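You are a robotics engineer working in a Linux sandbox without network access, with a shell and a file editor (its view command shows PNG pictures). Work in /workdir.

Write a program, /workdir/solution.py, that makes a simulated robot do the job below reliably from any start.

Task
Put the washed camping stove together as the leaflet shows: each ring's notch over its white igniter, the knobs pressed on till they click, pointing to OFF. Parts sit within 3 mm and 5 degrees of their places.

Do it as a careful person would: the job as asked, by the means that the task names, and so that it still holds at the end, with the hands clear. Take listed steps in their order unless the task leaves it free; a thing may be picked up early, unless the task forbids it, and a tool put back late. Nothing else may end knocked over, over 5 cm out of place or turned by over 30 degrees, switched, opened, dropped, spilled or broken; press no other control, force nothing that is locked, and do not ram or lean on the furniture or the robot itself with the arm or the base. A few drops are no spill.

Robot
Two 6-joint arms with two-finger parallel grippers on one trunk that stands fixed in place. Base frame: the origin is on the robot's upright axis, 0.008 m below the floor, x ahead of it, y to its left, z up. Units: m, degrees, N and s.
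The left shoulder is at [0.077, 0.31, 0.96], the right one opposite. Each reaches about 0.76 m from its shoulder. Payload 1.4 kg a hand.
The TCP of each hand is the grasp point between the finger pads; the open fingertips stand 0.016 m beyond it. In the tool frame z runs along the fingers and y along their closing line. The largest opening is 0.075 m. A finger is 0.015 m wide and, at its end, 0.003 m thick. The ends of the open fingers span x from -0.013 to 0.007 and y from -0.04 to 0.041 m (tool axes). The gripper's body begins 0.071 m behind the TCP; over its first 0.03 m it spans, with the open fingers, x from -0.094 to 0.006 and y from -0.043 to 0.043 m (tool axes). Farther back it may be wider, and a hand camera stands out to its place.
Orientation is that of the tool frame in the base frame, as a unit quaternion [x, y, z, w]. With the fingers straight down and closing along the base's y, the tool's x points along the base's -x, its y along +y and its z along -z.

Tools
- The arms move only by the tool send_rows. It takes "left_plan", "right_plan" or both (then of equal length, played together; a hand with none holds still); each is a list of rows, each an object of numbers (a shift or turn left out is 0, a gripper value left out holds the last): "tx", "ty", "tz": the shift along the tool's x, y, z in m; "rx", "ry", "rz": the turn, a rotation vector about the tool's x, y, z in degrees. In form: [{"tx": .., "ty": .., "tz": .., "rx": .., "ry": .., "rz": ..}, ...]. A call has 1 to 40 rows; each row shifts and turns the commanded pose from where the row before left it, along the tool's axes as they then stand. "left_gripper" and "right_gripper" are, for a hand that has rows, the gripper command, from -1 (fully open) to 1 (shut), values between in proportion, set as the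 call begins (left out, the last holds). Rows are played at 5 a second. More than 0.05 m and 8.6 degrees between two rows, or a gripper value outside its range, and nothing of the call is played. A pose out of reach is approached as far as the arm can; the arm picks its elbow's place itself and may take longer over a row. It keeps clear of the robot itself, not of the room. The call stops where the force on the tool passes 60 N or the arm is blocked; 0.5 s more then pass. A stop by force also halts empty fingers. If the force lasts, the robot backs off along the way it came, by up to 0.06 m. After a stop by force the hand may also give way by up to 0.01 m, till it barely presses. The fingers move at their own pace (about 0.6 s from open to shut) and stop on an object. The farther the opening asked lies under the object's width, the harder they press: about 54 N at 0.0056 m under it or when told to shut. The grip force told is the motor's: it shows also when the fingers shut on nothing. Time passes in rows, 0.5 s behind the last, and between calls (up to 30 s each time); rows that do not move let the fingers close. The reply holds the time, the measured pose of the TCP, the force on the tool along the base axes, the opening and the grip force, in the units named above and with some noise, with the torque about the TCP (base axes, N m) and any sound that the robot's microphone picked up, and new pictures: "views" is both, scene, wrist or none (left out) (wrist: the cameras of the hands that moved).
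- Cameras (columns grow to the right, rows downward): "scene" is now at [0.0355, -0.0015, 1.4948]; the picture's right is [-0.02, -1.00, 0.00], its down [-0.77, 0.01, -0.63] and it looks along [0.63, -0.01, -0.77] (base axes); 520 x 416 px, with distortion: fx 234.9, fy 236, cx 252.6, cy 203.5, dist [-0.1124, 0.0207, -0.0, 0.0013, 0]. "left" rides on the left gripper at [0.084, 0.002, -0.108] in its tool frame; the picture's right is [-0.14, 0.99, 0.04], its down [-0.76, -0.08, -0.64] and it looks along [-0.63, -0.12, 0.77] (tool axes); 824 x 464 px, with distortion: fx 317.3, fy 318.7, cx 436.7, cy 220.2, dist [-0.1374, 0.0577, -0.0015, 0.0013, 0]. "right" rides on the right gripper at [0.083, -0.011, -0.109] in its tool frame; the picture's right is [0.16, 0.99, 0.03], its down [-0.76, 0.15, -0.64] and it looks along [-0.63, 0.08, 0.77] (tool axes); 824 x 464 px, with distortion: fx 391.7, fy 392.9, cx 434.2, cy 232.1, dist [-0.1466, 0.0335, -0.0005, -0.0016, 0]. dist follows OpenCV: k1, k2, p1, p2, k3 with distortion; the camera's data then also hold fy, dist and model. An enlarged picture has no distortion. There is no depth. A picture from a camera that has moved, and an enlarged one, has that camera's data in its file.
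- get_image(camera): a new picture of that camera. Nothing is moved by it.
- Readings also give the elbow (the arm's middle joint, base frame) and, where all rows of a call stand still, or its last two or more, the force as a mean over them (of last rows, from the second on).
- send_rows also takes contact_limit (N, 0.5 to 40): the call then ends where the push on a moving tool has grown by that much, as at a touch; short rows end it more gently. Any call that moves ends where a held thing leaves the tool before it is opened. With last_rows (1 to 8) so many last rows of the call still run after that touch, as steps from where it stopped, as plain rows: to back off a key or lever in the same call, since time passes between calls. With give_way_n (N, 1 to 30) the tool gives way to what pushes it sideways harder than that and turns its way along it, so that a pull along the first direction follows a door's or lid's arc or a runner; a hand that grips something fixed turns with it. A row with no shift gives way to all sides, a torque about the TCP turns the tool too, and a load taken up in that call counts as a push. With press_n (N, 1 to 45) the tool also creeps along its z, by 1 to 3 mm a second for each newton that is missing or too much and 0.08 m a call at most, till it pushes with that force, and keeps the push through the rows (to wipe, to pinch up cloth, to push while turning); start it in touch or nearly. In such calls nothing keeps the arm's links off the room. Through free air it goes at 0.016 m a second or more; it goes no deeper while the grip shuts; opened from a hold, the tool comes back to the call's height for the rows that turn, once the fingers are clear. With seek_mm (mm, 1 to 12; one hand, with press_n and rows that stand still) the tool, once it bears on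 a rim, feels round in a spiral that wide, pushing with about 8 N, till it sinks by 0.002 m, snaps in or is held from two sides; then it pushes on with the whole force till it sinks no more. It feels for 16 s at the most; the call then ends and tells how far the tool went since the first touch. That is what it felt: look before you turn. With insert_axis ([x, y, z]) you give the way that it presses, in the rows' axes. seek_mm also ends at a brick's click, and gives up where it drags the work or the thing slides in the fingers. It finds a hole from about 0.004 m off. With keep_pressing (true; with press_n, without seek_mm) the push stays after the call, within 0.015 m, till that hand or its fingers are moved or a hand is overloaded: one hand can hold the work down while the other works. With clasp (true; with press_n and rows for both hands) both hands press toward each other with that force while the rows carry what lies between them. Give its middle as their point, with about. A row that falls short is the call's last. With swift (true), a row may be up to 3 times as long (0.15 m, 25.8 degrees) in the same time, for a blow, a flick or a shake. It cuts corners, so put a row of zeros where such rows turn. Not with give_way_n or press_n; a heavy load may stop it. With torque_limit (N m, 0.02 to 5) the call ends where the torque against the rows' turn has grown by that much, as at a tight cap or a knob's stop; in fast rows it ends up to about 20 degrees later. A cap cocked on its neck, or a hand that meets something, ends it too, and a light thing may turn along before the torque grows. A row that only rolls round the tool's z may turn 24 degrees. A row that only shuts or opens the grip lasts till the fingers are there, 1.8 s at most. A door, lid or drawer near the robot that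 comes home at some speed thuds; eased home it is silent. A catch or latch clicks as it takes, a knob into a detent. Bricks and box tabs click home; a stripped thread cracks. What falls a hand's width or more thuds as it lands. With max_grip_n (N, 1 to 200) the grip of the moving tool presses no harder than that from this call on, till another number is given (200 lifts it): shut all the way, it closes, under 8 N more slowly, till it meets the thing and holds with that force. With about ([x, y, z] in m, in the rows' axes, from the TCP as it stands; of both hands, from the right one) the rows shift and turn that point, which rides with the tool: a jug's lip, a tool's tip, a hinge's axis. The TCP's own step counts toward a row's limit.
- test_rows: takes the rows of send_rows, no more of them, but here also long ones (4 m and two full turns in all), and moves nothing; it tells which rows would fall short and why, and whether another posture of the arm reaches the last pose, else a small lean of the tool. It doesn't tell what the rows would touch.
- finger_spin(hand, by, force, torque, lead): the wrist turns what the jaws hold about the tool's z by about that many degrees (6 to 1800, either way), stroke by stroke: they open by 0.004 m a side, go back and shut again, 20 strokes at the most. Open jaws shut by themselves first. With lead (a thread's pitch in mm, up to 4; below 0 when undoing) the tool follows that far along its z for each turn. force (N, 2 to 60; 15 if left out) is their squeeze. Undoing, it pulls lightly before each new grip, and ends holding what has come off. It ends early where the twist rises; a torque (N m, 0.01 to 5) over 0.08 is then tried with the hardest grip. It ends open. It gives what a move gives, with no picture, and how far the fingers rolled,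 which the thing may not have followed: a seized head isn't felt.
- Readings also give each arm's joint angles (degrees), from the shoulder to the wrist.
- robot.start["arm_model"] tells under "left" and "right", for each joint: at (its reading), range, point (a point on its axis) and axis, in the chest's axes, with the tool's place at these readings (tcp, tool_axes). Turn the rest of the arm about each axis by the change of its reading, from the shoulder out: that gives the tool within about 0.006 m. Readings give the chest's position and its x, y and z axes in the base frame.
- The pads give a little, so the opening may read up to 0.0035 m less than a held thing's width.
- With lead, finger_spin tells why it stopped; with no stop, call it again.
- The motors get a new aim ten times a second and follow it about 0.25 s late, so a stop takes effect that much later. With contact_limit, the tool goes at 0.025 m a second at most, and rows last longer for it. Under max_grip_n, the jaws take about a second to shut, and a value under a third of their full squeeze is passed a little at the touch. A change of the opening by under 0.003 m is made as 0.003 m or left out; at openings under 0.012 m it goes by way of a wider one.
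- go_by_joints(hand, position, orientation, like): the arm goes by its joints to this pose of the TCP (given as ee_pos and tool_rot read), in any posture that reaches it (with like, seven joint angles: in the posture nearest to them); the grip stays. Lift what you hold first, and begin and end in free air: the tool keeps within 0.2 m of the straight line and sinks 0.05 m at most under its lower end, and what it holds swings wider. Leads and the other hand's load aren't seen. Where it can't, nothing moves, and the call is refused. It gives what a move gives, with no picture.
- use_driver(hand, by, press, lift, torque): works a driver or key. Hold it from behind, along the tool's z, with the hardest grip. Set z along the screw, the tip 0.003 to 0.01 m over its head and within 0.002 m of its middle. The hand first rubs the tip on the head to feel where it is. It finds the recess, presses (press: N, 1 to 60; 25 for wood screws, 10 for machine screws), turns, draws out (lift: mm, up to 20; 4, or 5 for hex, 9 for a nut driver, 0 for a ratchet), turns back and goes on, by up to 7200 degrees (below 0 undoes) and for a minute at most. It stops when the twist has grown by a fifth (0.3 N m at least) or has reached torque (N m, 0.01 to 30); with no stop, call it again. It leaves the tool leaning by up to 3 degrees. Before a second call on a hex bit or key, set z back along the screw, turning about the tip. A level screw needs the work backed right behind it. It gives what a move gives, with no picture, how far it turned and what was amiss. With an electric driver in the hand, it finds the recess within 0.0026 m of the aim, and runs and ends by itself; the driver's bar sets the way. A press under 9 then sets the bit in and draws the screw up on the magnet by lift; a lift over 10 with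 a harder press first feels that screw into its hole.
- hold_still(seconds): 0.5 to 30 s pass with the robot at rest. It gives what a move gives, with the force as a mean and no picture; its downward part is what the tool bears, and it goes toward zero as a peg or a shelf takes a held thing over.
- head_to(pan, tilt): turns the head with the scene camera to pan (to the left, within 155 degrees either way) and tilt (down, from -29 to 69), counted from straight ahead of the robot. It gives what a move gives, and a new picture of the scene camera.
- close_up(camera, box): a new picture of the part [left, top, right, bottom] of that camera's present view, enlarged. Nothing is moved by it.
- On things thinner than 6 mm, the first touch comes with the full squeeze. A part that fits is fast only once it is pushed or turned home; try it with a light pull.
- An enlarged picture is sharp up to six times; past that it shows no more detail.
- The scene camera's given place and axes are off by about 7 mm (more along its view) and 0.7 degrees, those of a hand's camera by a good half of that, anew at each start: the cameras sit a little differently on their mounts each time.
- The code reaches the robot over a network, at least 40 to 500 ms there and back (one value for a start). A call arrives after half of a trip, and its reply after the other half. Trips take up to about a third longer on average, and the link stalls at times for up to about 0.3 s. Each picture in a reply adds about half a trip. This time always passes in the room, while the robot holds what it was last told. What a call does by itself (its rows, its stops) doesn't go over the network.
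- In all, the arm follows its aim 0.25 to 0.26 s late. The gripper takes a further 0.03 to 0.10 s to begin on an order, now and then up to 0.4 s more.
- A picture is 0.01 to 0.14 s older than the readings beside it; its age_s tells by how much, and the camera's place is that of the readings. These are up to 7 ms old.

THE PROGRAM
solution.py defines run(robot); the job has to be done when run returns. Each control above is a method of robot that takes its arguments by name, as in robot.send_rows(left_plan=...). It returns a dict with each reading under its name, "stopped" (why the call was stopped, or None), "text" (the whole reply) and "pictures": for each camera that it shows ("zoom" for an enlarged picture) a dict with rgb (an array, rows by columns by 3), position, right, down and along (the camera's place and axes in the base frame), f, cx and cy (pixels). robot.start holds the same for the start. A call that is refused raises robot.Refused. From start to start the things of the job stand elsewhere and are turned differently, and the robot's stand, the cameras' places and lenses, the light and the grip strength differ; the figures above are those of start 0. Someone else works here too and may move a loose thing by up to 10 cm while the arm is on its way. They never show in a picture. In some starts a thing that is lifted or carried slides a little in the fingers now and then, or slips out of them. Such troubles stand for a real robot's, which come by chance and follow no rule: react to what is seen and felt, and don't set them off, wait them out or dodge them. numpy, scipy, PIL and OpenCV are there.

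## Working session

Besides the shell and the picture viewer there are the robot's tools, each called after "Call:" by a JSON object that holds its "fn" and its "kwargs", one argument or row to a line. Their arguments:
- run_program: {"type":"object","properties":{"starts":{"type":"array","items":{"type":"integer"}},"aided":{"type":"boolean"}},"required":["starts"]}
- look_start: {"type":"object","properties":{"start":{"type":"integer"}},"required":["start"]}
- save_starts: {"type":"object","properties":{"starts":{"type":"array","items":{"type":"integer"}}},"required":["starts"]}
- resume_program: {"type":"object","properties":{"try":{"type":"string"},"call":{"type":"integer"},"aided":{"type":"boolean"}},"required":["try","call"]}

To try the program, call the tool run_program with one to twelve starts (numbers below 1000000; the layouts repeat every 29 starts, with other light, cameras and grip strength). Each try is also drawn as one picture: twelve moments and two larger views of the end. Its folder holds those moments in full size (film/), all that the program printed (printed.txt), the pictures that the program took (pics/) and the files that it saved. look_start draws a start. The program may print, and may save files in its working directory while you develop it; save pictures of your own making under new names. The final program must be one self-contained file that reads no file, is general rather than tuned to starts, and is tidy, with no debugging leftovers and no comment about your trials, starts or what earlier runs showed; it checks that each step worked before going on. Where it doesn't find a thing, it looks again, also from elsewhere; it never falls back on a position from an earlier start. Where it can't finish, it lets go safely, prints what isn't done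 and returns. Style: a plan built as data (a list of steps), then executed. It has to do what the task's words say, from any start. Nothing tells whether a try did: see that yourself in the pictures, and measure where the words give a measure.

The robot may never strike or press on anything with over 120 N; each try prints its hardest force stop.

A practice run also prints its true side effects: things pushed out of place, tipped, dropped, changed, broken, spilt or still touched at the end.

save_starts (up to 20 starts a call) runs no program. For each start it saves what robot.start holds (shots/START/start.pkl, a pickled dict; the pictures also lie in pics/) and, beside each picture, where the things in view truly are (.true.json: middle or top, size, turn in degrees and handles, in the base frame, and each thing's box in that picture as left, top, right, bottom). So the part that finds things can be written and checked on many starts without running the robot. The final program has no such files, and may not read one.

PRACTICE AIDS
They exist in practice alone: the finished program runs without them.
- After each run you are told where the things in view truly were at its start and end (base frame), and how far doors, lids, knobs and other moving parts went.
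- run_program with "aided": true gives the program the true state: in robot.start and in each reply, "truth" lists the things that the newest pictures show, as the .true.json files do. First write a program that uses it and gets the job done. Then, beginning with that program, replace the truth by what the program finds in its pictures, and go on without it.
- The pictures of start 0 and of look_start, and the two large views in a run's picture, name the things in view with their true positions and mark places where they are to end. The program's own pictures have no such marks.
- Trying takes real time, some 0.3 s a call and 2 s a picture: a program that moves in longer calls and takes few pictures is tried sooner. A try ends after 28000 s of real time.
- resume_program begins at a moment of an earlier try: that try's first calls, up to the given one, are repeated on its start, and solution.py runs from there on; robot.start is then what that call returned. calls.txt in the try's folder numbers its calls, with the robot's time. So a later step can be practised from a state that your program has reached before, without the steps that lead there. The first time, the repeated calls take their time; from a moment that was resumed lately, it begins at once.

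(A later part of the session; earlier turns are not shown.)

```bash
cd /workdir; cat src/a_geometry.py src/e_kinematics.py src/f_world.py
```

```text
import functools
import itertools
import re
from dataclasses import dataclass, field, replace

import cv2
import numpy as np
from scipy.ndimage import maximum_filter1d, median_filter, uniform_filter1d
from scipy.signal import correlate
from scipy.spatial import ConvexHull
from scipy.spatial.transform import Rotation

MM = 0.001
DEG = np.pi / 180
UP = np.array([0.0, 0.0, 1.0])
inv = np.linalg.inv
norm = np.linalg.norm


# ---------------------------------------------------------------- geometry

def rotation(vectors):
    vectors = np.array(vectors, float)
    return Rotation.from_rotvec(vectors.reshape(-1, 3)).as_matrix().reshape(*vectors.shape, 3)


def rotation_vector(matrix):
    return Rotation.from_matrix(matrix[:3, :3]).as_rotvec()


def frame(axes=np.eye(3), origin=(0, 0, 0)):
    poses = np.tile(np.eye(4), (*np.broadcast_shapes(np.shape(axes)[:-2], np.shape(origin)[:-1]), 1, 1))
    poses[..., :3, :3], poses[..., :3, 3] = axes, origin
    return poses


def upright(origin, yaw=0.0):
    return frame(rotation(np.multiply.outer(yaw, UP)), origin)


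def raised(poses, height):
    return frame(origin=np.multiply.outer(height, UP)) @ poses


def apply(poses, points):
    origins = poses[..., None, :3, 3] if poses.ndim > 2 else poses[:3, 3]
    return np.asarray(points, float) @ poses[..., :3, :3].swapaxes(-1, -2) + origins


def nudged(poses, steps):
    """Each pose shifted by its step[:3] and turned by step[3:] about its own origin, in outer axes."""
    return frame(rotation(steps[..., 3:]) @ poses[..., :3, :3], poses[..., :3, 3] + steps[..., :3])


def offset(start, end):
    """The step that nudges one pose into another."""
    return np.r_[end[:3, 3] - start[:3, 3], rotation_vector(end[:3, :3] @ start[:3, :3].T)]


def yaw_of(pose):
    return np.arctan2(pose[1, 0] - pose[0, 1], pose[0, 0] + pose[1, 1])


def tilt_of(pose):
    return np.arccos(np.clip(pose[2, 2], -1, 1))


def wrapped(angle, period=2 * np.pi):
    return (angle + period / 2) % period - period / 2


def unit(vectors):
    return vectors / (norm(vectors, axis=-1, keepdims=True) + 1e-12)


def dot(a, b):
    return np.einsum("...i,...i->...", a, b)


def circle(radius, corners=32, middle=(0, 0)):
    angles = np.arange(corners) * 2 * np.pi / corners
    return np.c_[np.cos(angles), np.sin(angles)] * radius + middle


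def rectangle(x0, x1, y0, y1):
    return np.array([[x0, y0], [x1, y0], [x1, y1], [x0, y1]], float)


def level(outline, z):
    return np.c_[outline, np.full(len(outline), float(z))]


def distance(start, end):
    """How far apart two poses are, with a turn counted as its arc at a hand's length."""
    return norm(offset(start, end) * [1, 1, 1, 0.15, 0.15, 0.15])
# ---------------------------------------------------------------- kinematics

SIDES = {"left": 1, "right": -1}
SHOULDER, SHOULDER_OUT = np.array([0.06, 0.3, 0.96]), 0.02
UPPER_ARM, FOREARM, FOREARM_BEND, WRIST_LINK = 0.264, np.hypot(0.245, 0.06), np.arctan2(0.06, 0.245), 0.074
WRIST = np.array([-0.044, 0.0, -0.1663])
JOINT_LIMITS = np.array([[-110, -80, 34, -86, -82, -113], [110, 110, 160, 86, 82, 113]]) * DEG
STIFFNESS = np.array([80, 80, 80, 10, 10, 10])    # of the joints, in N m a radian
BACKLASH = 0.11 * DEG


def tool_pose(origin, yaw, lean):
    """Fingers pointing down, swung by lean toward the heading yaw, with a level closing line."""
    return upright(origin, yaw) @ frame(rotation((0, np.pi - lean, 0)))


class Posture:
    """An arm's joint angles, axes and pivots for any array of tool poses."""

    def __init__(self, side, poses):
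        self.poses = poses
        shoulder = SHOULDER * [1, side, 1]
        wrist = poses[..., :3, 3] + poses[..., :3, :3] @ WRIST
        out = unit((wrist - shoulder) * [1, 1, 0])
        across, fingers = np.cross(UP, out), poses[..., :3, 2]
        link = unit(fingers - dot(fingers, across)[..., None] * across)
        root, end = shoulder + SHOULDER_OUT * out, wrist - WRIST_LINK * link
        span = end - root
        bend = np.arccos(np.clip((dot(span, span) - UPPER_ARM ** 2 - FOREARM ** 2) / (2 * UPPER_ARM * FOREARM), -1, 1))
        lift = (np.arctan2(dot(span, out), span[..., 2])
                - np.arctan2(FOREARM * np.sin(bend), UPPER_ARM + FOREARM * np.cos(bend)))
        elbow = root + UPPER_ARM * (np.sin(lift)[..., None] * out + np.cos(lift)[..., None] * UP)
        self.angles = np.stack([
            np.arctan2(out[..., 1], out[..., 0]), lift, bend + FOREARM_BEND,
            wrapped(np.arctan2(dot(link, out), link[..., 2]) - lift - bend - FOREARM_BEND),
            np.arcsin(dot(fingers, across)),
            np.arctan2(dot(poses[..., :3, 0], across), dot(poses[..., :3, 1], across))], -1)
        self.axes = np.stack([UP + 0 * out, across, across, across, np.cross(link, across), fingers], -2)
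        self.pivots = np.stack([shoulder + 0 * out, root, elbow, end, wrist, wrist], -2)
        self.leeway = np.minimum(self.angles - JOINT_LIMITS[0], JOINT_LIMITS[1] - self.angles).min(-1)

    def straining(self, force, point):
        """The commands under which the soft joints, in these postures, exert a force at a point of the tool."""
        levers = apply(self.poses, [point]) - self.pivots
        strains = dot(np.cross(levers, force), self.axes) / STIFFNESS
        moves = frame(rotation(self.axes * strains[..., None]), self.pivots) @ frame(origin=-self.pivots)
        return functools.reduce(np.matmul, np.moveaxis(moves, -3, 0)) @ self.poses

    def error_terms(self):
        """How each unknown of a Calibration shifts and turns the tool: one row of six for each."""
        tcp, axes = self.poses[..., None, :3, 3], self.poses[..., :3, :3].swapaxes(-1, -2)
        eye = np.broadcast_to(np.eye(3), axes.shape)
        joints = np.concatenate([np.cross(self.axes, tcp - self.pivots), self.axes], -1)
        weight = self.pivots[..., 5:, :] + 0.06 * axes[..., 2:, :]
        sag = -joints * np.cross(self.axes, weight - self.pivots)[..., 2:]
        base = np.block([[eye, 0 * eye], [np.cross(eye, tcp - self.pivots[..., :1, :]), eye]])
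        tool = np.block([[axes, 0 * eye], [0 * eye, axes]])
        return np.concatenate([joints, base[..., :3, :], joints, sag, base, tool], -2)


class Calibration:
    """A Kalman filter for how far an arm's tool truly lies from its reading.

    Its unknowns are passing errors (joints, position) that fade as the arm moves on, and lasting
    ones: joint offsets, sag under gravity, and the mountings of the arm and of the tool.
    """

    SPREAD = np.r_[[0.001] * 6, [0.0006] * 3, [0.007] * 3, [0.04] * 3, [0.02] * 3, [0.12] * 3,
                   [0.012] * 3, [0.018] * 3, [0.0006] * 3, [0.003] * 3]
    PASSING = np.arange(len(SPREAD)) < 9

    def __init__(self, side):
        self.side = side
        self.errors = np.zeros(len(self.SPREAD))
        self.doubt = np.diag(self.SPREAD ** 2)

    def correction(self, poses, play=0.0):
        terms = Posture(self.side, poses).error_terms()
        return self.errors @ terms + play * terms[..., 0, :]

    def true_pose(self, reading, play=0.0):
        return nudged(reading, self.correction(reading, play))

    def reading_for(self, poses):
        readings = poses
        for _ in range(3):
            readings = nudged(poses, -self.correction(readings))
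        return readings

    def fade(self, distance):
        keep = np.where(self.PASSING, np.exp(-distance / 0.15), 1)
        self.errors = self.errors * keep
        self.doubt = self.doubt * np.outer(keep, keep) + np.diag((1 - keep ** 2) * self.SPREAD ** 2)

    def learn(self, reading, play, seen, noise):
        """Take in one measured tool pose, an unlikely one as a passing error; returns how unlikely it was."""
        terms = Posture(self.side, reading).error_terms()
        miss = offset(reading, seen) - self.correction(reading, play)
        surprise = miss @ inv(terms.T @ self.doubt @ terms + noise) @ miss
        self.doubt = self.doubt + np.diag(self.PASSING * self.SPREAD ** 2) * max(surprise - 20, 0) / 10
        scatter = terms.T @ self.doubt @ terms + noise
        gain = self.doubt @ terms @ inv(scatter)
        self.errors = self.errors + gain @ miss
        self.doubt = self.doubt - gain @ scatter @ gain.T
        return surprise
# ---------------------------------------------------------------- what is known of the table

KINDS = ("ring", "cap", "support", "knob")
HEIGHT = {"ring": RING_TOP, "cap": 11, "support": 44.2, "knob": 25}
WEIGHT = {"ring": 0.3, "cap": 0.6, "support": 3.0, "knob": 0.2}    # roughly, in newtons
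SYMMETRY = {"ring": 1, "cap": 24, "support": 4, "knob": 1}
SEAT_LEVEL = {"ring": BURNER_TOP - RING_SPIGOT, "cap": BURNER_TOP - RING_SPIGOT + RING_TOP - CAP_SPIGOT - 0.8,
              "support": -WELL_DEPTH, "knob": COLLAR_TOP}


@dataclass(eq=False)
class Part:
    kind: str
    size: str = ""
    pose: np.ndarray = None
    bay: int = None          # where on the stove it sits; None while it is loose
    tries: int = 0           # at getting it there

    def __str__(self):
        return f"{self.size} {self.kind}".strip()

    @property
    def radius(self):
        return {"support": 64.5, "knob": 18}.get(self.kind) or RING_RADIUS[self.size] + 2 * (self.kind == "cap")

    @property
    def outline(self):
        rim = circle(self.radius, 32)
        return rim * self.radius / abs(rim).max(1, keepdims=True) if self.kind == "support" else rim[::2]


@functools.lru_cache(maxsize=None)
def shape_of(kind, size, scale):
    maker = {"stove": stove_shape, "ring": ring_shape, "cap": cap_shape, "support": support_shape, "knob": knob_shape}
    return (maker[kind](size) if size else maker[kind]()).scaled(scale)


@dataclass
class World:
    stove: np.ndarray
    scale: float
    sizes: tuple             # of the burners, from left to right
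    parts: list = field(default_factory=list)
    extent: np.ndarray = None    # points that are known to lie over the table
    margin: float = 3 * MM       # kept beside things

    @property
    def mm(self):
        """The length of one nominal millimetre."""
        return self.scale * MM

    @property
    def table(self):
        return self.stove[2, 3] - STOVE_HEIGHT * self.mm

    def shape(self, part=None):
        return shape_of(part.kind, part.size, self.scale) if part else shape_of("stove", self.sizes, self.scale)

    def middle(self, part):
        return apply(part.pose, (0, 0, HEIGHT[part.kind] / 2 * self.mm))

    def on_stove(self, *point):
        return self.stove @ frame(origin=np.array(point) * self.mm)

    def seat(self, kind, bay):
        return self.on_stove(BAYS[bay], SPINDLE_Y if kind == "knob" else BURNER_Y, SEAT_LEVEL[kind])

    def move_stove(self, pose):
        for part in self.parts:
            if part.bay is not None:
                part.pose = pose @ inv(self.stove) @ part.pose
        self.stove = pose

    def floor(self, points):
        """The height of the table, the stove's top or a burner's well under each point."""
        x, y, _ = np.moveaxis(apply(inv(self.stove), points) / self.mm, -1, 0)
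        in_well = (abs(wrapped(x, BAYS[2])) < WELL_HALF) & (abs(y - BURNER_Y) < WELL_HALF)
        on_top = (abs(x) < STOVE_HALF[0]) & (abs(y) < STOVE_HALF[1])
        return self.table + on_top * (STOVE_HEIGHT - in_well * WELL_DEPTH) * self.mm

    def empty_bays(self, kind):
        return [bay for bay in range(len(BAYS)) if not any((part.kind, part.bay) == (kind, bay) for part in self.parts)]

    def loose(self, kind):
        return [part for part in self.parts if part.kind == kind and part.bay is None]

    def bay_for(self, part):
        """Where a loose part belongs; those that are all alike keep their order from left to right."""
        if part.size:
            return self.sizes.index(part.size)
        return self.empty_bays(part.kind)[sum(other.pose[1, 3] > part.pose[1, 3] for other in self.loose(part.kind))]

    def is_covered(self, part):
        return part.kind == "ring" and part.bay is not None and part.bay not in self.empty_bays("cap")

    def is_seated(self, part, bay):
        miss = inv(self.seat(part.kind, bay)) @ part.pose
        turn = 0 if part.kind == "cap" else wrapped(yaw_of(miss), 2 * np.pi / SYMMETRY[part.kind])
        return norm(miss[:2, 3]) < 2.8 * MM and abs(miss[2, 3]) < 1.6 * MM and tilt_of(miss) < 3 * DEG and abs(turn) < 4 * DEG

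    def screens(self, thing=None):
        """All that can hide a part, or the stove."""
        others = [(self.shape(part), part.pose) for part in self.parts if part is not thing]
        return others + [(self.shape(), self.stove)] * (thing is not None)

    def obstacles(self, moving):
        """Upright boxes with round corners: pose of the top, half sizes without the rounding, its radius."""
        boxes = [(self.stove, STOVE_HALF, 0), (self.on_stove(0, STOVE_HALF[1], -10), (STOVE_HALF[0] - 20, 22), 0),
                 (self.on_stove(0, 320, 220), (260, 100), 0)]    # the stove, its gas inlet, the leaflet
        for x, size in zip(BAYS, self.sizes):
            boxes += [(self.on_stove(x, BURNER_Y, BURNER_TOP), (0, 0), RING_RADIUS[size] + 1),
                      (self.on_stove(x, BURNER_Y, IGNITER_TOP), (0, 0), RING_RADIUS[size] - 2),
                      (self.on_stove(x, SPINDLE_Y, SPINDLE_TOP), (0, 0), 4)]
        for part in self.parts:
            if part is not moving:
                square = part.radius * (part.kind == "support")
                top = np.r_[level(part.outline, 0), level(part.outline, HEIGHT[part.kind])] * self.mm
                top = apply(part.pose, top)
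                boxes.append((upright([*top.mean(0)[:2], top[:, 2].max()], yaw_of(part.pose)),
                              (square, square), part.radius - square))
        return boxes

    def gaps(self, points, moving=None):
        """How far each point is from the table and from all on it but the moving part."""
        gaps = points[..., 2] - self.table
        flat = points[..., :2] @ [1, 1j]
        for top, (length, width), radius in self.obstacles(moving):
            local = (flat - top[:2, 3] @ [1, 1j]) * np.exp(-1j * yaw_of(top))
            x, y = abs(local.real) - length * self.mm, abs(local.imag) - width * self.mm
            aside = np.where((x > 0) & (y > 0), np.sqrt(x * x + y * y), np.maximum(x, y)) - radius * self.mm
            gaps = np.minimum(gaps, np.maximum(aside - self.margin, points[..., 2] - top[2, 3]))
        return gaps

    def is_free(self, place):
        return self.gaps(place[:3, 3] + UP * 4 * MM) > 2 * MM
```

```bash
cd /workdir; cat src/g_planning.py src/i_arm.py; ps aux | grep python | head; cat /tmp/a /tmp/b | tail -20
```

```text
# ---------------------------------------------------------------- planning

LEANS = np.array([-10, 0, 10, 15, 20, 27, 34, 40, 45, 50, 55, 60, 65]) * DEG
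STOP_COST = 4            # of putting a part down on its way, against the awkwardness of a grip
SWING_ROOM = 26          # millimetres between the open fingers and a bar that lies askew to them
HOVER = 30 * MM          # a held part waits this far over the place where it is to stand


@dataclass
class Grip:
    pose: np.ndarray         # of the tool, in the part's frame
    lean: float
    width: float
    opening: float
    cost: float


def pinch(point, heading, lean):
    """The tool pose whose fingertips reach down to a point and close on the upright line through it."""
    lowest = np.array([6.8 if lean >= 0 else -5.0, 0, 15.7]) * MM
    behind = 6 * MM * (np.cos(2 * lean) if lean >= 0 else -1)
    return upright(point, heading) @ tool_pose((-behind, 0, 0), 0, lean) @ frame(origin=-lowest)


def grips_for(part, mm):
    """Every way to pinch an upright part, up to its symmetry."""
    around = np.arange(24) * 15
    # headings, distance short of the part's axis, height of the fingertips, width, cost
    styles = {"ring": [(around[abs(wrapped(around, 180)) >= 30], 0, RING_SPIGOT + 3, 2 * part.radius, 0)],
              "cap": [([0], 0, 2, 2 * part.radius, 0)],
              "knob": [([90, 270], 0, 14, 12, 0), (around, 0, 2.5, 2 * part.radius, 1.5)],
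              "support": [([0], short, 31, 7.5, cost) for short, cost in ((41, 0), (50, 0.4), (POST, 0.8))]}
    grips = []
    for (headings, short, height, width, cost), lean in itertools.product(styles[part.kind], LEANS):
        pose = pinch((-short * mm, 0, height * mm), 0, lean)
        cost += ((lean - 10 * DEG) / (30 * DEG)) ** 2
        plays = ((12, 0), (5, 2)) + ((SWING_ROOM, 0.3),) * (short == POST)
        grips += [Grip(upright((0, 0, 0), heading * DEG) @ pose, lean, width * mm, width * mm + play * MM, cost + extra)
                  for heading in headings for play, extra in plays]
    return grips


@functools.lru_cache(maxsize=None)
def hand_balls(opening):
    """Middles and radii of balls that stand for the fingers, the gripper's body and the camera."""
    sections, half, balls = np.array(FINGER_SECTIONS), opening / MM / 2, []
    for z in (15.7, 7, -2, -11, -19, -27, -35, -44, -53, -66):
        _, back, front, inner, outer = (np.interp(z, sections[:, 0], column) for column in sections.T)
        balls += [(x, side * (half + y), z, (15.7 - z) / 25)
                  for x, y in ((back, outer), (front, inner), (front, outer)) for side in (1, -1)]
    balls += [(x, y, z, 16) for x in (-84, -4) for y in (-33, 0, 33) for z in (-72, -100)]
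    balls += [(40, 0, -125, 18)] + [(x, y, z, 15) for x, z in ((77, -114), (91, -130)) for y in (-15, 15)]
    balls = np.array(balls) * MM
    return balls[:, :3], balls[:, 3]


def hand_gaps(world, poses, opening, moving=None):
    middles, radii = hand_balls(round(opening, 3))
    return (world.gaps(apply(poses, middles), moving) - radii).min(-1)


def grip_costs(world, arm, part, grips, places):
    """For the part at each place and each grip, how awkward that is for the arm; inf if it can't be done."""
    poses = places[..., None, :, :] @ np.array([grip.pose for grip in grips])
    openings = np.array([grip.opening for grip in grips])
    costs = np.full(poses.shape[:-2], np.inf)
    hopeful = Posture(arm.side, poses).leeway > 0
    for opening in set(openings):
        chosen = hopeful & (openings == opening)
        if chosen.any():
            tools, places_of = np.unique(poses[chosen].round(6), axis=0, return_inverse=True)
            leeway = np.minimum(arm.leeway(tools), arm.leeway(raised(tools, HOVER)))
            gap, gap_above = (hand_gaps(world, raised(tools, lift), opening, part) for lift in (0, 10 * MM))
            awkward = 2 * np.exp(-abs(leeway) / (10 * DEG)) + 7 * np.exp(-abs(gap_above) / (3 * MM))
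            costs[chosen] = np.where((leeway > 0) & (gap > 0), awkward, np.inf)[places_of.ravel()]
    return costs + [grip.cost for grip in grips]


def swung_places(world, part):
    """(cost, place) of a pan support that closing fingers would swing round one of its posts."""
    post, options = frame(origin=(-POST * world.mm, 0, 0)), []
    for quarter, swing in itertools.product(range(4), (-35, -25, -15, -8, 8, 15, 25, 35)):
        place = part.pose @ upright((0, 0, 0), quarter * np.pi / 2) @ post @ upright((0, 0, 0), swing * DEG) @ inv(post)
        if world.gaps(apply(place, level(part.outline, 5) * world.mm), part).min() > 0:
            options.append((6 + abs(swing) / 10, place))
    return options


def resting_places(world, part):
    """Free, level places amid the other things or on the stove, where the part can be put down and taken anew."""
    things = [apply(other.pose, level(other.outline * world.mm, 0)) for other in world.parts]
    hull = ConvexHull(np.vstack([world.extent] + things)[:, :2]).equations
    spots = apply(world.stove, grid(0.6, 0.02, np.eye(3)[:2]))
    reach = norm(part.outline, axis=1).max() * world.mm
    spots = spots[(spots[:, :2] @ hull[:, :2].T + hull[:, 2]).max(1) < -reach]
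    spots[:, 2] = world.floor(spots)
    rim = level(np.r_[circle(reach + 12 * MM, 24), circle(reach / 2, 8)], 3 * MM)
    is_level = (world.floor(spots[:, None] + level(circle(reach), 0)) == spots[:, 2:]).all(1)
    spots = spots[is_level & (world.gaps(spots[:, None] + rim, part).min(1) > 0)]
    room = (world.gaps(spots[:, None] + rim * [1.6, 1.6, 1], part) > 0).mean(1)
    chosen = []
    for spot in spots[np.argsort(norm(spots - [0.35, 0, world.table], axis=1) - room)]:
        if len(chosen) < 20 and all(norm(spot - other) > 0.06 for other in chosen):
            chosen.append(spot)
    yaws = np.arange(0, 360 / SYMMETRY[part.kind], 30) * DEG
    return [upright(spot, yaws) for spot in chosen]


@dataclass
class Leg:
    """One carry: the arm takes the part, seen as at `source`, by this grip and stands it at `goal`."""
    part: Part
    arm: object
    grip: Grip
    source: np.ndarray
    goal: np.ndarray
    last: bool


def next_leg(world, arms, part, seat, shunned=None):
    """The first carry on the easiest way to the seat, with stops to change hands or grips where needed.

    With shunned points, the way begins with a stop that is clear of them.
    """
    grips, count = grips_for(part, world.mm), SYMMETRY[part.kind]
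    alike = upright((0, 0, 0), np.arange(count) * 2 * np.pi / count)

    def costs_at(places, amid):
        return np.concatenate([grip_costs(amid, arm, part, grips, places) for arm in arms], -1)

    options = [(0, part.pose @ turn) for turn in alike] + (swung_places(world, part) if part.kind == "support" else [])
    extra, sources = map(np.array, zip(*options))
    leans, widths, openings = np.array([(grip.lean, grip.width, grip.opening) for grip in grips] * len(arms)).T
    variety = np.random.default_rng(part.tries).random(len(leans)) * min(part.tries, 3)
    taking = costs_at(sources, world) + extra[:, None] + variety
    taking[np.ix_(extra > 0, openings < SWING_ROOM * MM)] = np.inf
    goals, roomy = (seat @ alike)[None], replace(world, margin=World.margin)
    standing = costs_at(goals, roomy)
    if part.kind == "knob":    # it is pressed on by its bar, and the arm presses best with its fingers steep
        standing += np.where(widths > part.radius * world.mm, np.inf, (leans / (24 * DEG)) ** 4)
    if shunned is not None or (taking.min(0) + standing[0].min(0)).min() > STOP_COST + 2:
        for places in resting_places(roomy, part):
            goals = np.r_[goals, places[:, None] @ alike]
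            standing = np.r_[standing, costs_at(places[:, None] @ alike, roomy)]
    easiest = standing.min(1)
    between = np.array([(row + easiest).min(1) for row in easiest]) + STOP_COST
    onward = np.r_[0, np.full(len(goals) - 1, np.inf)]
    for _ in range(3):
        onward = np.minimum(onward, (between + onward).min(1))
    if shunned is not None:
        apart = norm(goals[:, :1, :2, 3] - shunned[:, :2], axis=2).min(1)
        onward[0] = onward[apart < 1.4 * part.radius * world.mm + 0.01] = np.inf
    totals = taking.min(0) + easiest + onward[:, None]
    stop, choice = np.unravel_index(totals.argmin(), totals.shape)
    if np.isinf(totals[stop, choice]):
        return None
    return Leg(part, arms[choice // len(grips)], grips[choice % len(grips)], sources[taking[:, choice].argmin()],
               goals[stop][standing[stop][:, choice].argmin()], stop == 0)


def clearing_leg(world, arms, part, seat):
    """A carry that takes another loose part out of the way of the hand that is to fetch this one."""
    fixed = [other for other in world.parts if other.bay is not None or other is part]
    wish = next_leg(replace(world, parts=fixed), arms, part, seat)
    for other in world.parts:
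        if wish and other not in fixed:
            tool, opening = wish.source @ wish.grip.pose, wish.grip.opening
            if hand_gaps(replace(world, parts=[other]), tool, opening) < 0:
                shunned = apply(tool, hand_balls(opening)[0])
                return next_leg(world, arms, other, world.seat(other.kind, world.bay_for(other)), shunned)
    return None


def plan_leg(world, arms, part, seat):
    """What to carry next for the sake of a part; only where all else fails may the hand brush past things."""
    for margin in World.margin - np.arange(4) * 3 * MM:
        errand = replace(world, margin=margin), arms, part, seat
        if leg := next_leg(*errand) or clearing_leg(*errand):
            trace("margin", margin)  #DEV
            return leg
    return None


def sweep(side, start, goal):
    """Closely spaced tool poses that swing round the shoulder from one pose to another."""
    ends, shoulder = np.array([start, goal]), SHOULDER * [1, side, 0]
    swings = Posture(side, ends).angles[:, 0]
    local = inv(upright(shoulder, swings)) @ ends
    headings = np.arctan2(-local[:, 0, 1], local[:, 1, 1])
    leans = inv(upright(local[:, :3, 3], headings)) @ local
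    values = np.c_[swings, headings, local[:, :3, 3], [np.zeros(6), offset(*leans)]]
    turn = abs(np.diff(swings + headings)[0]) + norm(values[1, 5:])
    values = np.linspace(*values, 2 + int(max(norm(goal[:3, 3] - start[:3, 3]) / 0.025, turn / (7 * DEG))))
    return upright(shoulder, values[:, 0]) @ upright(values[:, 2:5], values[:, 1]) @ nudged(leans[0], values[:, 5:])


def within_reach(side, poses, bend=JOINT_LIMITS[0, 2] + 5 * DEG):
    """Each pose, drawn toward the shoulder till the arm gets there with its elbow bent so far."""
    inward = unit((SHOULDER * [1, side, 0] - poses[..., :3, 3]) * [1, 1, 0])
    drawn_in = frame(origin=np.multiply.outer(np.arange(18) * 0.008, inward)) @ poses
    postures = Posture(side, drawn_in)
    leeway = np.minimum(postures.leeway, postures.angles[..., 2] - bend).clip(max=0)
    return np.take_along_axis(drawn_in, leeway.argmax(0)[None, ..., None, None], 0)[0]


def vantage(side, tool):
    """A pose over a grip from which the camera looks down on the part; a flat hand is tipped up for it."""
    excess = max(np.pi - tilt_of(tool) - 34 * DEG, 0)
    return within_reach(side, raised(tool, HOVER + 0.15 * excess) @ frame(rotation((0, excess, 0))), 56 * DEG)


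def clear_path(world, arm, goal, opening):
    """A way for the hand and what it holds, no higher than the things below it call for."""
    path, lifts = sweep(arm.side, arm.pose, goal), np.arange(25) * 0.01
    poses = within_reach(arm.side, raised(path, lifts[:, None]))
    gaps = hand_gaps(world, poses, opening, arm.load)
    if arm.load:
        foot = level(np.r_[arm.load.outline, arm.load.outline / 2], 0) * world.mm
        gaps = np.minimum(gaps, world.gaps(apply(poses @ arm.hold, foot), arm.load).min(-1))
    steps = np.arange(len(path)) * 6 * MM
    wanted = np.minimum(np.minimum(gaps[0, 0] + steps, gaps[0, -1] + steps[::-1]), 0.025 if arm.load else 0.05)
    needed = lifts[np.minimum(gaps, wanted).argmax(0)]
    tops = maximum_filter1d(np.where(needed > 0, path[:, 2, 3] + needed, 0), 3)
    tops = np.minimum(np.maximum.accumulate(tops), np.maximum.accumulate(tops[::-1])[::-1])
    chosen = np.clip(np.round((tops - path[:, 2, 3]) / lifts[1]), 0, len(lifts) - 1).astype(int)
    return np.r_[poses[chosen, np.arange(len(path))], [goal]]


def viewpoints(world, arm, count=6):
    """Tool poses, well apart in every joint, from which the hand's camera sees the stove."""
    poses = []
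    for x, lean, swing, span in itertools.product((-170, -85, 0, 85, 170), (5, 20, 35), (-45, 0, 45), (0.22, 0.28, 0.34)):
        target = world.on_stove(x, -30, 0)[:3, 3]
        heading = np.arctan2(*(target - SHOULDER * [1, arm.side, 1])[1::-1])
        pose = tool_pose((0, 0, 0), heading + swing * DEG, lean * DEG)
        poses.append(frame(pose[:3, :3], target - apply(pose @ arm.mount, span * unit(np.array([0, -0.25, 1])))))
    poses = np.array(poses)
    poses = poses[(Posture(arm.side, poses).leeway > 8 * DEG) & (poses[:, 2, 3] > world.stove[2, 3] + 0.09)]
    angles, chosen = Posture(arm.side, poses).angles * [3, 2, 1, 1, 1, 0.5], [poses[:, 2, 3].argmax()]
    while len(chosen) < count:
        chosen.append(norm(angles[:, None] - angles[chosen], axis=2).min(1).argmax())
    return poses[chosen]


def lookouts(world, arm):
    """Tool poses from which the hand's camera overlooks its side of the table, and behind things."""
    shoulder = upright(SHOULDER * [1, arm.side, 0], arm.side * np.array([25, -5, -35]) * DEG)
    return [swing @ tool_pose((out, 0, world.table + 0.26), 0, lean * DEG)
            for swing in shoulder for out, lean in ((0.27, 0), (0.5, 22))]
# ---------------------------------------------------------------- an arm

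WIDEST = 0.075
FINGERTIPS = np.array([0, 0, 0.015])
BEARING = 8 * MM         # a tool that stays this far above its command is held up by more than friction


class Setback(Exception):
    """A step did not work out; the job looks again and has another go."""


class Arm:
    def __init__(self, robot, name):
        self.robot, self.name, self.side = robot, name, SIDES[name]
        self.calibration = Calibration(self.side)
        self.play = 0.0                  # of the shoulder's gear
        self.load = self.hold = None     # the part in the hand, and its pose in the tool frame
        self.weight = 0.0                # of that part
        self.sounds = []
        self.reading = self.command = self.read_pose(robot.start)
        self.told_mount = self.mount = inv(self.reading) @ View(robot.start["pictures"][name]).told
        self.rest = tool_pose((0.145, self.side * 0.535, 1.02), self.side * 70 * DEG, 0)
        self.note(robot.start)

    def read_pose(self, reply):
        return frame(Rotation.from_quat(reply[f"{self.name}_tool_rot"]).as_matrix(), reply[f"{self.name}_ee_pos"])

    def note(self, reply):
        self.track(self.read_pose(reply))
        self.width = reply[f"{self.name}_width"]
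        self.force = np.array(reply[f"{self.name}_ft_force"])
        self.sounds += re.findall(r"\w+", str(reply.get("heard") or ""))

    def track(self, reading):
        before, after = Posture(self.side, np.array([self.reading, reading])).angles[:, 0]
        self.play = np.clip(self.play + before - after, -BACKLASH, BACKLASH)
        self.calibration.fade(distance(self.reading, reading))
        self.reading = reading

    @property
    def pose(self):
        return self.calibration.true_pose(self.reading, self.play)

    def leeway(self, poses):
        """How far the joints stay from their limits, both as they truly stand and as they are read."""
        return np.minimum(*Posture(self.side, np.array([poses, self.calibration.reading_for(poses)])).leeway)

    def send(self, commands, opening=None, pace=0.03, pause=0):
        """Lead the commanded pose through the given ones, by at most `pace` a row."""
        rows = []
        for command in commands:
            step = offset(self.command, command)
            count = 1 + int(max(norm(step[:3]) / pace, norm(step[3:]) / (8 * DEG)))
            for _ in range(count):
                shift, turn = step.reshape(2, 3) / count @ self.command[:3, :3]
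                rows.append(dict(zip(("tx", "ty", "tz", "rx", "ry", "rz"), [*shift.tolist(), *(turn / DEG).tolist()])))
                self.command = nudged(self.command, step / count)
        rows += [{}] * pause
        fingers = {} if opening is None else {f"{self.name}_gripper": float(max(1 - 2 * opening / WIDEST, -1))}
        for first in range(0, len(rows), 40):
            reply = self.robot.send_rows(**{f"{self.name}_plan": rows[first:first + 40]}, **fingers)
            self.note(reply)
            trace("send", self, len(rows), fingers, reply)  #DEV
            if reply["stopped"]:
                self.command = self.reading
                raise Setback(f"the {self.name} arm {reply['stopped']}")
        return reply

    def carrying(self, readings, relief=0.0):
        """The commands that hold the tool at these readings under the weight of its load, less a relief."""
        if not self.load:
            return readings
        return Posture(self.side, readings).straining((self.weight - relief) * UP, self.hold[:3, 3])

    @property
    def lag(self):
        """How far the tool stays above the place where its command would hold it in free air."""
        return (self.carrying(self.reading) - self.command)[2, 3]

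    def weigh(self, trust):
        """Correct the weight of a freely hanging load by how far the arm sags."""
        if self.load:
            give = (self.carrying(self.reading) - self.carrying(self.reading, 1.0))[2, 3]
            usual = WEIGHT[self.load.kind]
            self.weight = np.clip(self.weight - trust * self.lag / give, 0.4 * usual, 2 * usual)

    def follow(self, path, opening=None, pace=0.03):
        self.send(self.carrying(self.calibration.reading_for(np.array(path))), opening, pace, pause=1)

    def rise(self, height):
        self.follow([self.pose, raised(self.pose, height)], pace=0.01)

    def settle(self, goal, tolerance, tries=8):
        """Work the soft joints toward a pose till the tool is over it; its height matters less."""
        for _ in range(tries):
            miss = offset(self.pose, goal)
            if norm(miss[:2]) < tolerance and abs(miss[2]) < 3 * MM and norm(miss[3:]) < 0.8 * DEG:
                break
            if distance(self.carrying(self.reading), self.command) > 0.04:
                raise Setback(f"something holds the {self.name} hand back")
            miss[2] = max(miss[2], -8 * MM) * (abs(miss[2]) > 2 * MM)
            self.send([nudged(self.command, miss)], pace=0.008)
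            self.weigh(0.2)

    def lower(self, goal, stride):
        """Go down to a pose in strides, till the tool is there or bears on something; returns the height left."""
        miss = goal[:3, 3] - self.pose[:3, 3]
        for _ in range(20):
            if miss[2] > -0.8 * MM or self.lag > 2 * BEARING:
                break
            self.send([frame(origin=[*miss[:2], np.clip(miss[2], -stride, -2 * MM)]) @ self.command], pace=0.008)
            before, miss = miss, goal[:3, 3] - self.pose[:3, 3]
            trace("down", offset(goal, self.pose), self.lag)  #DEV
            if miss[2] - before[2] < 0.7 * MM and (self.lag > BEARING or self.force[2] > 4):
                break
        return -miss[2]

    def pushing(self, force, reading):
        return Posture(self.side, reading).straining(force, FINGERTIPS)

    def press(self, force):
        """Push straight down on whatever the tool bears on; with no force, just relax."""
        self.send([self.pushing(-force * UP, self.reading)], pace=0.02)

    def rub(self, goal):
        """Circle over a pose with the load barely bearing, so that a part which rests on a rim drops in."""
        middle = frame(origin=(goal - self.pose)[:3, 3] * [1, 1, 0]) @ self.carrying(self.reading, 1.0)
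        spiral = np.tile(level(circle(1, 8), 0), (3, 1)) * np.linspace(3 * MM, 7 * MM, 24)[:, None]
        self.send([middle, *frame(origin=spiral) @ middle, middle], pace=0.008)

    def drag(self, way):
        """Slide what the fingers hold along the table, pulling only as hard as it takes."""
        start, force, come = self.reading, 3.0, 0.0
        for _ in range(30):
            if come > norm(way) or force > 25:
                break
            self.send([self.pushing(force * unit(way), frame(origin=come * unit(way)) @ start)], pace=0.008)
            before, come = come, (self.reading - start)[:3, 3] @ unit(way)
            force += np.clip(1 - (come - before) / (3 * MM), -1, 1) * 1.5
            trace("drag", force, come)  #DEV
        self.press(0)

    def set_fingers(self, opening):
        return self.send([], opening, pause=1)

    def picture(self, box=None):
        view = take_picture(self.robot, self.name, box)
        self.track(view.told @ inv(self.told_mount))
        view.pose = self.pose @ self.mount
        return view

    def fingers(self):
        return finger_shape(round(self.width, 3)), self.pose

    def find_fingers(self):
        """Learn how the camera sits on its bracket from where it sees the open fingers."""
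        view, (shape, tool) = self.picture(), self.fingers()
        _, start = match(view, shape, [tool], shifts(12 * MM, 1.5 * MM, view.pose[:3, :2].T), 1.5 * MM)[0]
        result = fit([view], shape, tool, [4 * MM] * 3 + [0.003] * 3, np.array([4, 3, 2, 1, 1]) * MM,
                     about=view.pose, start=start)
        trace("fingers", self.name, result, offset(self.mount, inv(result.pose) @ view.pose))  #DEV
        if result.share > 0.6:
            self.mount = inv(result.pose) @ view.pose
        return result.share > 0.6
agent     6338  0.0  0.0   4320  2688 ?        S    13:21   0:00 grep python
0 0 0.96 s1L45~ legs 16 7
2 2 1.08 legs 14 4
6 6 1.04 legs 16 6
8 8 1.00 r0R15^L20 legs 14 4
10 10 0.97 s2R55~ legs 15 6
12 12 1.08 legs 17 9
14 14 0.97 legs 14 4
16 16 1.06 legs 14 5
18 18 1.01 legs 14 3
20 20 1.04 legs 15 5
22 22 0.93 legs 17 7
24 24 1.04 legs 16 8
26 26 1.00 legs 17 8
28 28 1.01 legs 14 4
1 1 1.00 legs 15 5
```

```bash
cd /workdir; cat dev/p3.py dev/pp.sh; cat /tmp/b; which py-spy
```

```text
# offline job at planning level: p3.py seeds move
from lib import *
import lib,copy
L=pickle.load(open('/workdir/dev/layouts.pkl','rb'));S=pickle.load(open('/workdir/shots/0/start.pkl','rb'))
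def _tr(tag,*a):
    if tag=='margin' and a[0]<.0029: TR['job'].o+=f'(m{a[0]*1e3:.0f})'
lib.trace=_tr
class Rb: start=S
class J(Job):
    def take(s,g): s.o+=('*'+g.part.kind[0] if g.part is not s.cur else '')+g.arm.name[0].upper()+str(round(g.grip.lean/DEG))+('t' if g.grip.opening-g.grip.width<.008 else '')+('~' if norm(g.source[:3,3]-g.part.pose[:3,3])>.001 else '')
    def stand(s,g): g.part.pose=g.goal;s.o+='^'*int(not g.last and g.goal[2,3]>s.world.table+.02)
    def fit_part(s,p): s.cur=p;s.o+=' '+p.kind[0]+str(s.world.bay_for(p));Job.fit_part(s,p)
def make(seed,move,scale=None):
    rng=np.random.default_rng(seed);W,P,sc=copy.deepcopy(L[seed%29])
    while seed>=1000:
        W2=upright([rng.uniform(.51,.68),rng.uniform(-.08,.29),W[2,3]],rng.uniform(-103,-76)*DEG);Q=[W2@inv(W)@p.pose for p in P]
        if all(.2<min(norm(q[:2,3]-[.077,y]) for y in(.31,-.31))<(.735 if p.kind=='support' else .64) and q[0,3]>.26 for p,q in zip(P,Q)):
            W=W2
            for p,q in zip(P,Q): p.pose=q
            break
    j=J(Rb);j.missing=[];w=j.world=World(raised(W,.0582*sc),sc,('medium','small','large'),P);j.stove_home=w.stove;j.o=''
    for a in j.arms: a.calibration.errors=rng.normal(size=33)*Calibration.SPREAD*.6
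    for p in P:
        if p.kind!='support': p.pose=spun(p.pose,rng.uniform(0,360))
    w.extent=np.vstack([apply(W,level(rectangle(-240,240,-120,120)*w.mm,0))]+[apply(p.pose,level(p.outline*w.mm,0)) for p in w.parts])
    while move:
        p=P[rng.integers(12)];a=rng.uniform(0,7);Q=frame(origin=rng.uniform(.04,.1)*np.array([np.cos(a),np.sin(a),0]))@p.pose
        if w.gaps(apply(Q,level(np.r_[p.outline,p.outline/2],3)*w.mm),p).min()>.005: p.pose=Q;j.o+=f'[{p}]';break
    if not j.is_in_reach(): d=j.overreach()[2];w.move_stove(frame(origin=d)@w.stove);j.o+=f'draw{norm(d)*1e3:.0f}'
    for p in P:
        while 'draw' in j.o and replace(w,parts=[]).gaps(apply(p.pose,level(p.outline,3)*w.mm)).min()<.003: p.pose=frame(origin=unit(d)*.001)@p.pose
    return j
def play(j):
    for kind in KINDS:
        for i in range(3):
            try: j.fit_all(kind);break
            except Setback: j.o+='!'
        else:
            for p in j.world.loose(kind):
                j.o+=f' FAIL({p} {p.pose[:2,3]})'
                if os.environ.get('WHY'): import why;why.why(j,p,j.world.bay_for(p))
                b=j.world.bay_for(p);p.pose,p.bay=j.world.seat(kind,b),b
if __name__=='__main__':
  for seed in eval(sys.argv[1]):
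    if seed%29 not in L: continue
    t=time.time();j=make(seed,int(sys.argv[2]),float(sys.argv[3]) if len(sys.argv)>3 else None);play(j)
    W=j.o.split();print(seed,seed%29,'%.2f'%j.world.scale,*[x for x in W if not re.fullmatch(r'[a-z]\d([LR]-?\d+){1,2}',x) or re.search('6[05]',x)],f'legs {len(re.findall("[LR]-?[0-9]",j.o))}',round(time.time()-t),flush=True)
#!/bin/bash
cd /workdir/dev; python p3.py "range($1,$2,2)" $3 $4 > /tmp/a & python p3.py "range($1+1,$2,2)" $3 $4 >/tmp/b; wait; sort -n /tmp/a /tmp/b | grep -E "${5:-.}"
1 1 1.00 legs 15 5which: no py-spy in (/usr/local/sbin:/usr/local/bin:/usr/sbin:/usr/bin:/sbin:/bin)
```

```bash
cd /workdir/dev; kill -- -$(cat /tmp/bash_jobs.1000/0819238993ac/pid); sed -i "s/gaps(apply(p.pose,level(p.outline,3)\*w.mm)).min()<.003/gaps(apply(p.pose,level(p.outline,15)*w.mm)).min()<.003/" p3.py; time timeout 500 python p3.py "range(1,29,2)" 0 0
```

```text
1 1 1.00 legs 15 5
3 3 1.06 draw39 r0L27^L27 c2*sR34L50 s2R60 legs 16 8
5 5 1.08 k1L20^L10 legs 16 6
7 7 1.07 legs 15 5
9 9 1.08 r0R20^L20 legs 16 6
11 11 1.08 legs 14 3
13 13 1.05 r1L27^L40 legs 16 6
15 15 1.02 r2L20^R34 legs 14 4
17 17 0.94 s2R55~ legs 13 2
19 19 1.00 legs 14 3
21 21 1.05 draw38 r1R20^L50 r2L34^R40 r0R27^L45 legs 17 5
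23 23 0.94 legs 14 4
25 25 1.03 legs 15 5
27 27 1.05 legs 13 3
real	1m5.651s
user	1m4.349s
sys	0m1.173s
```

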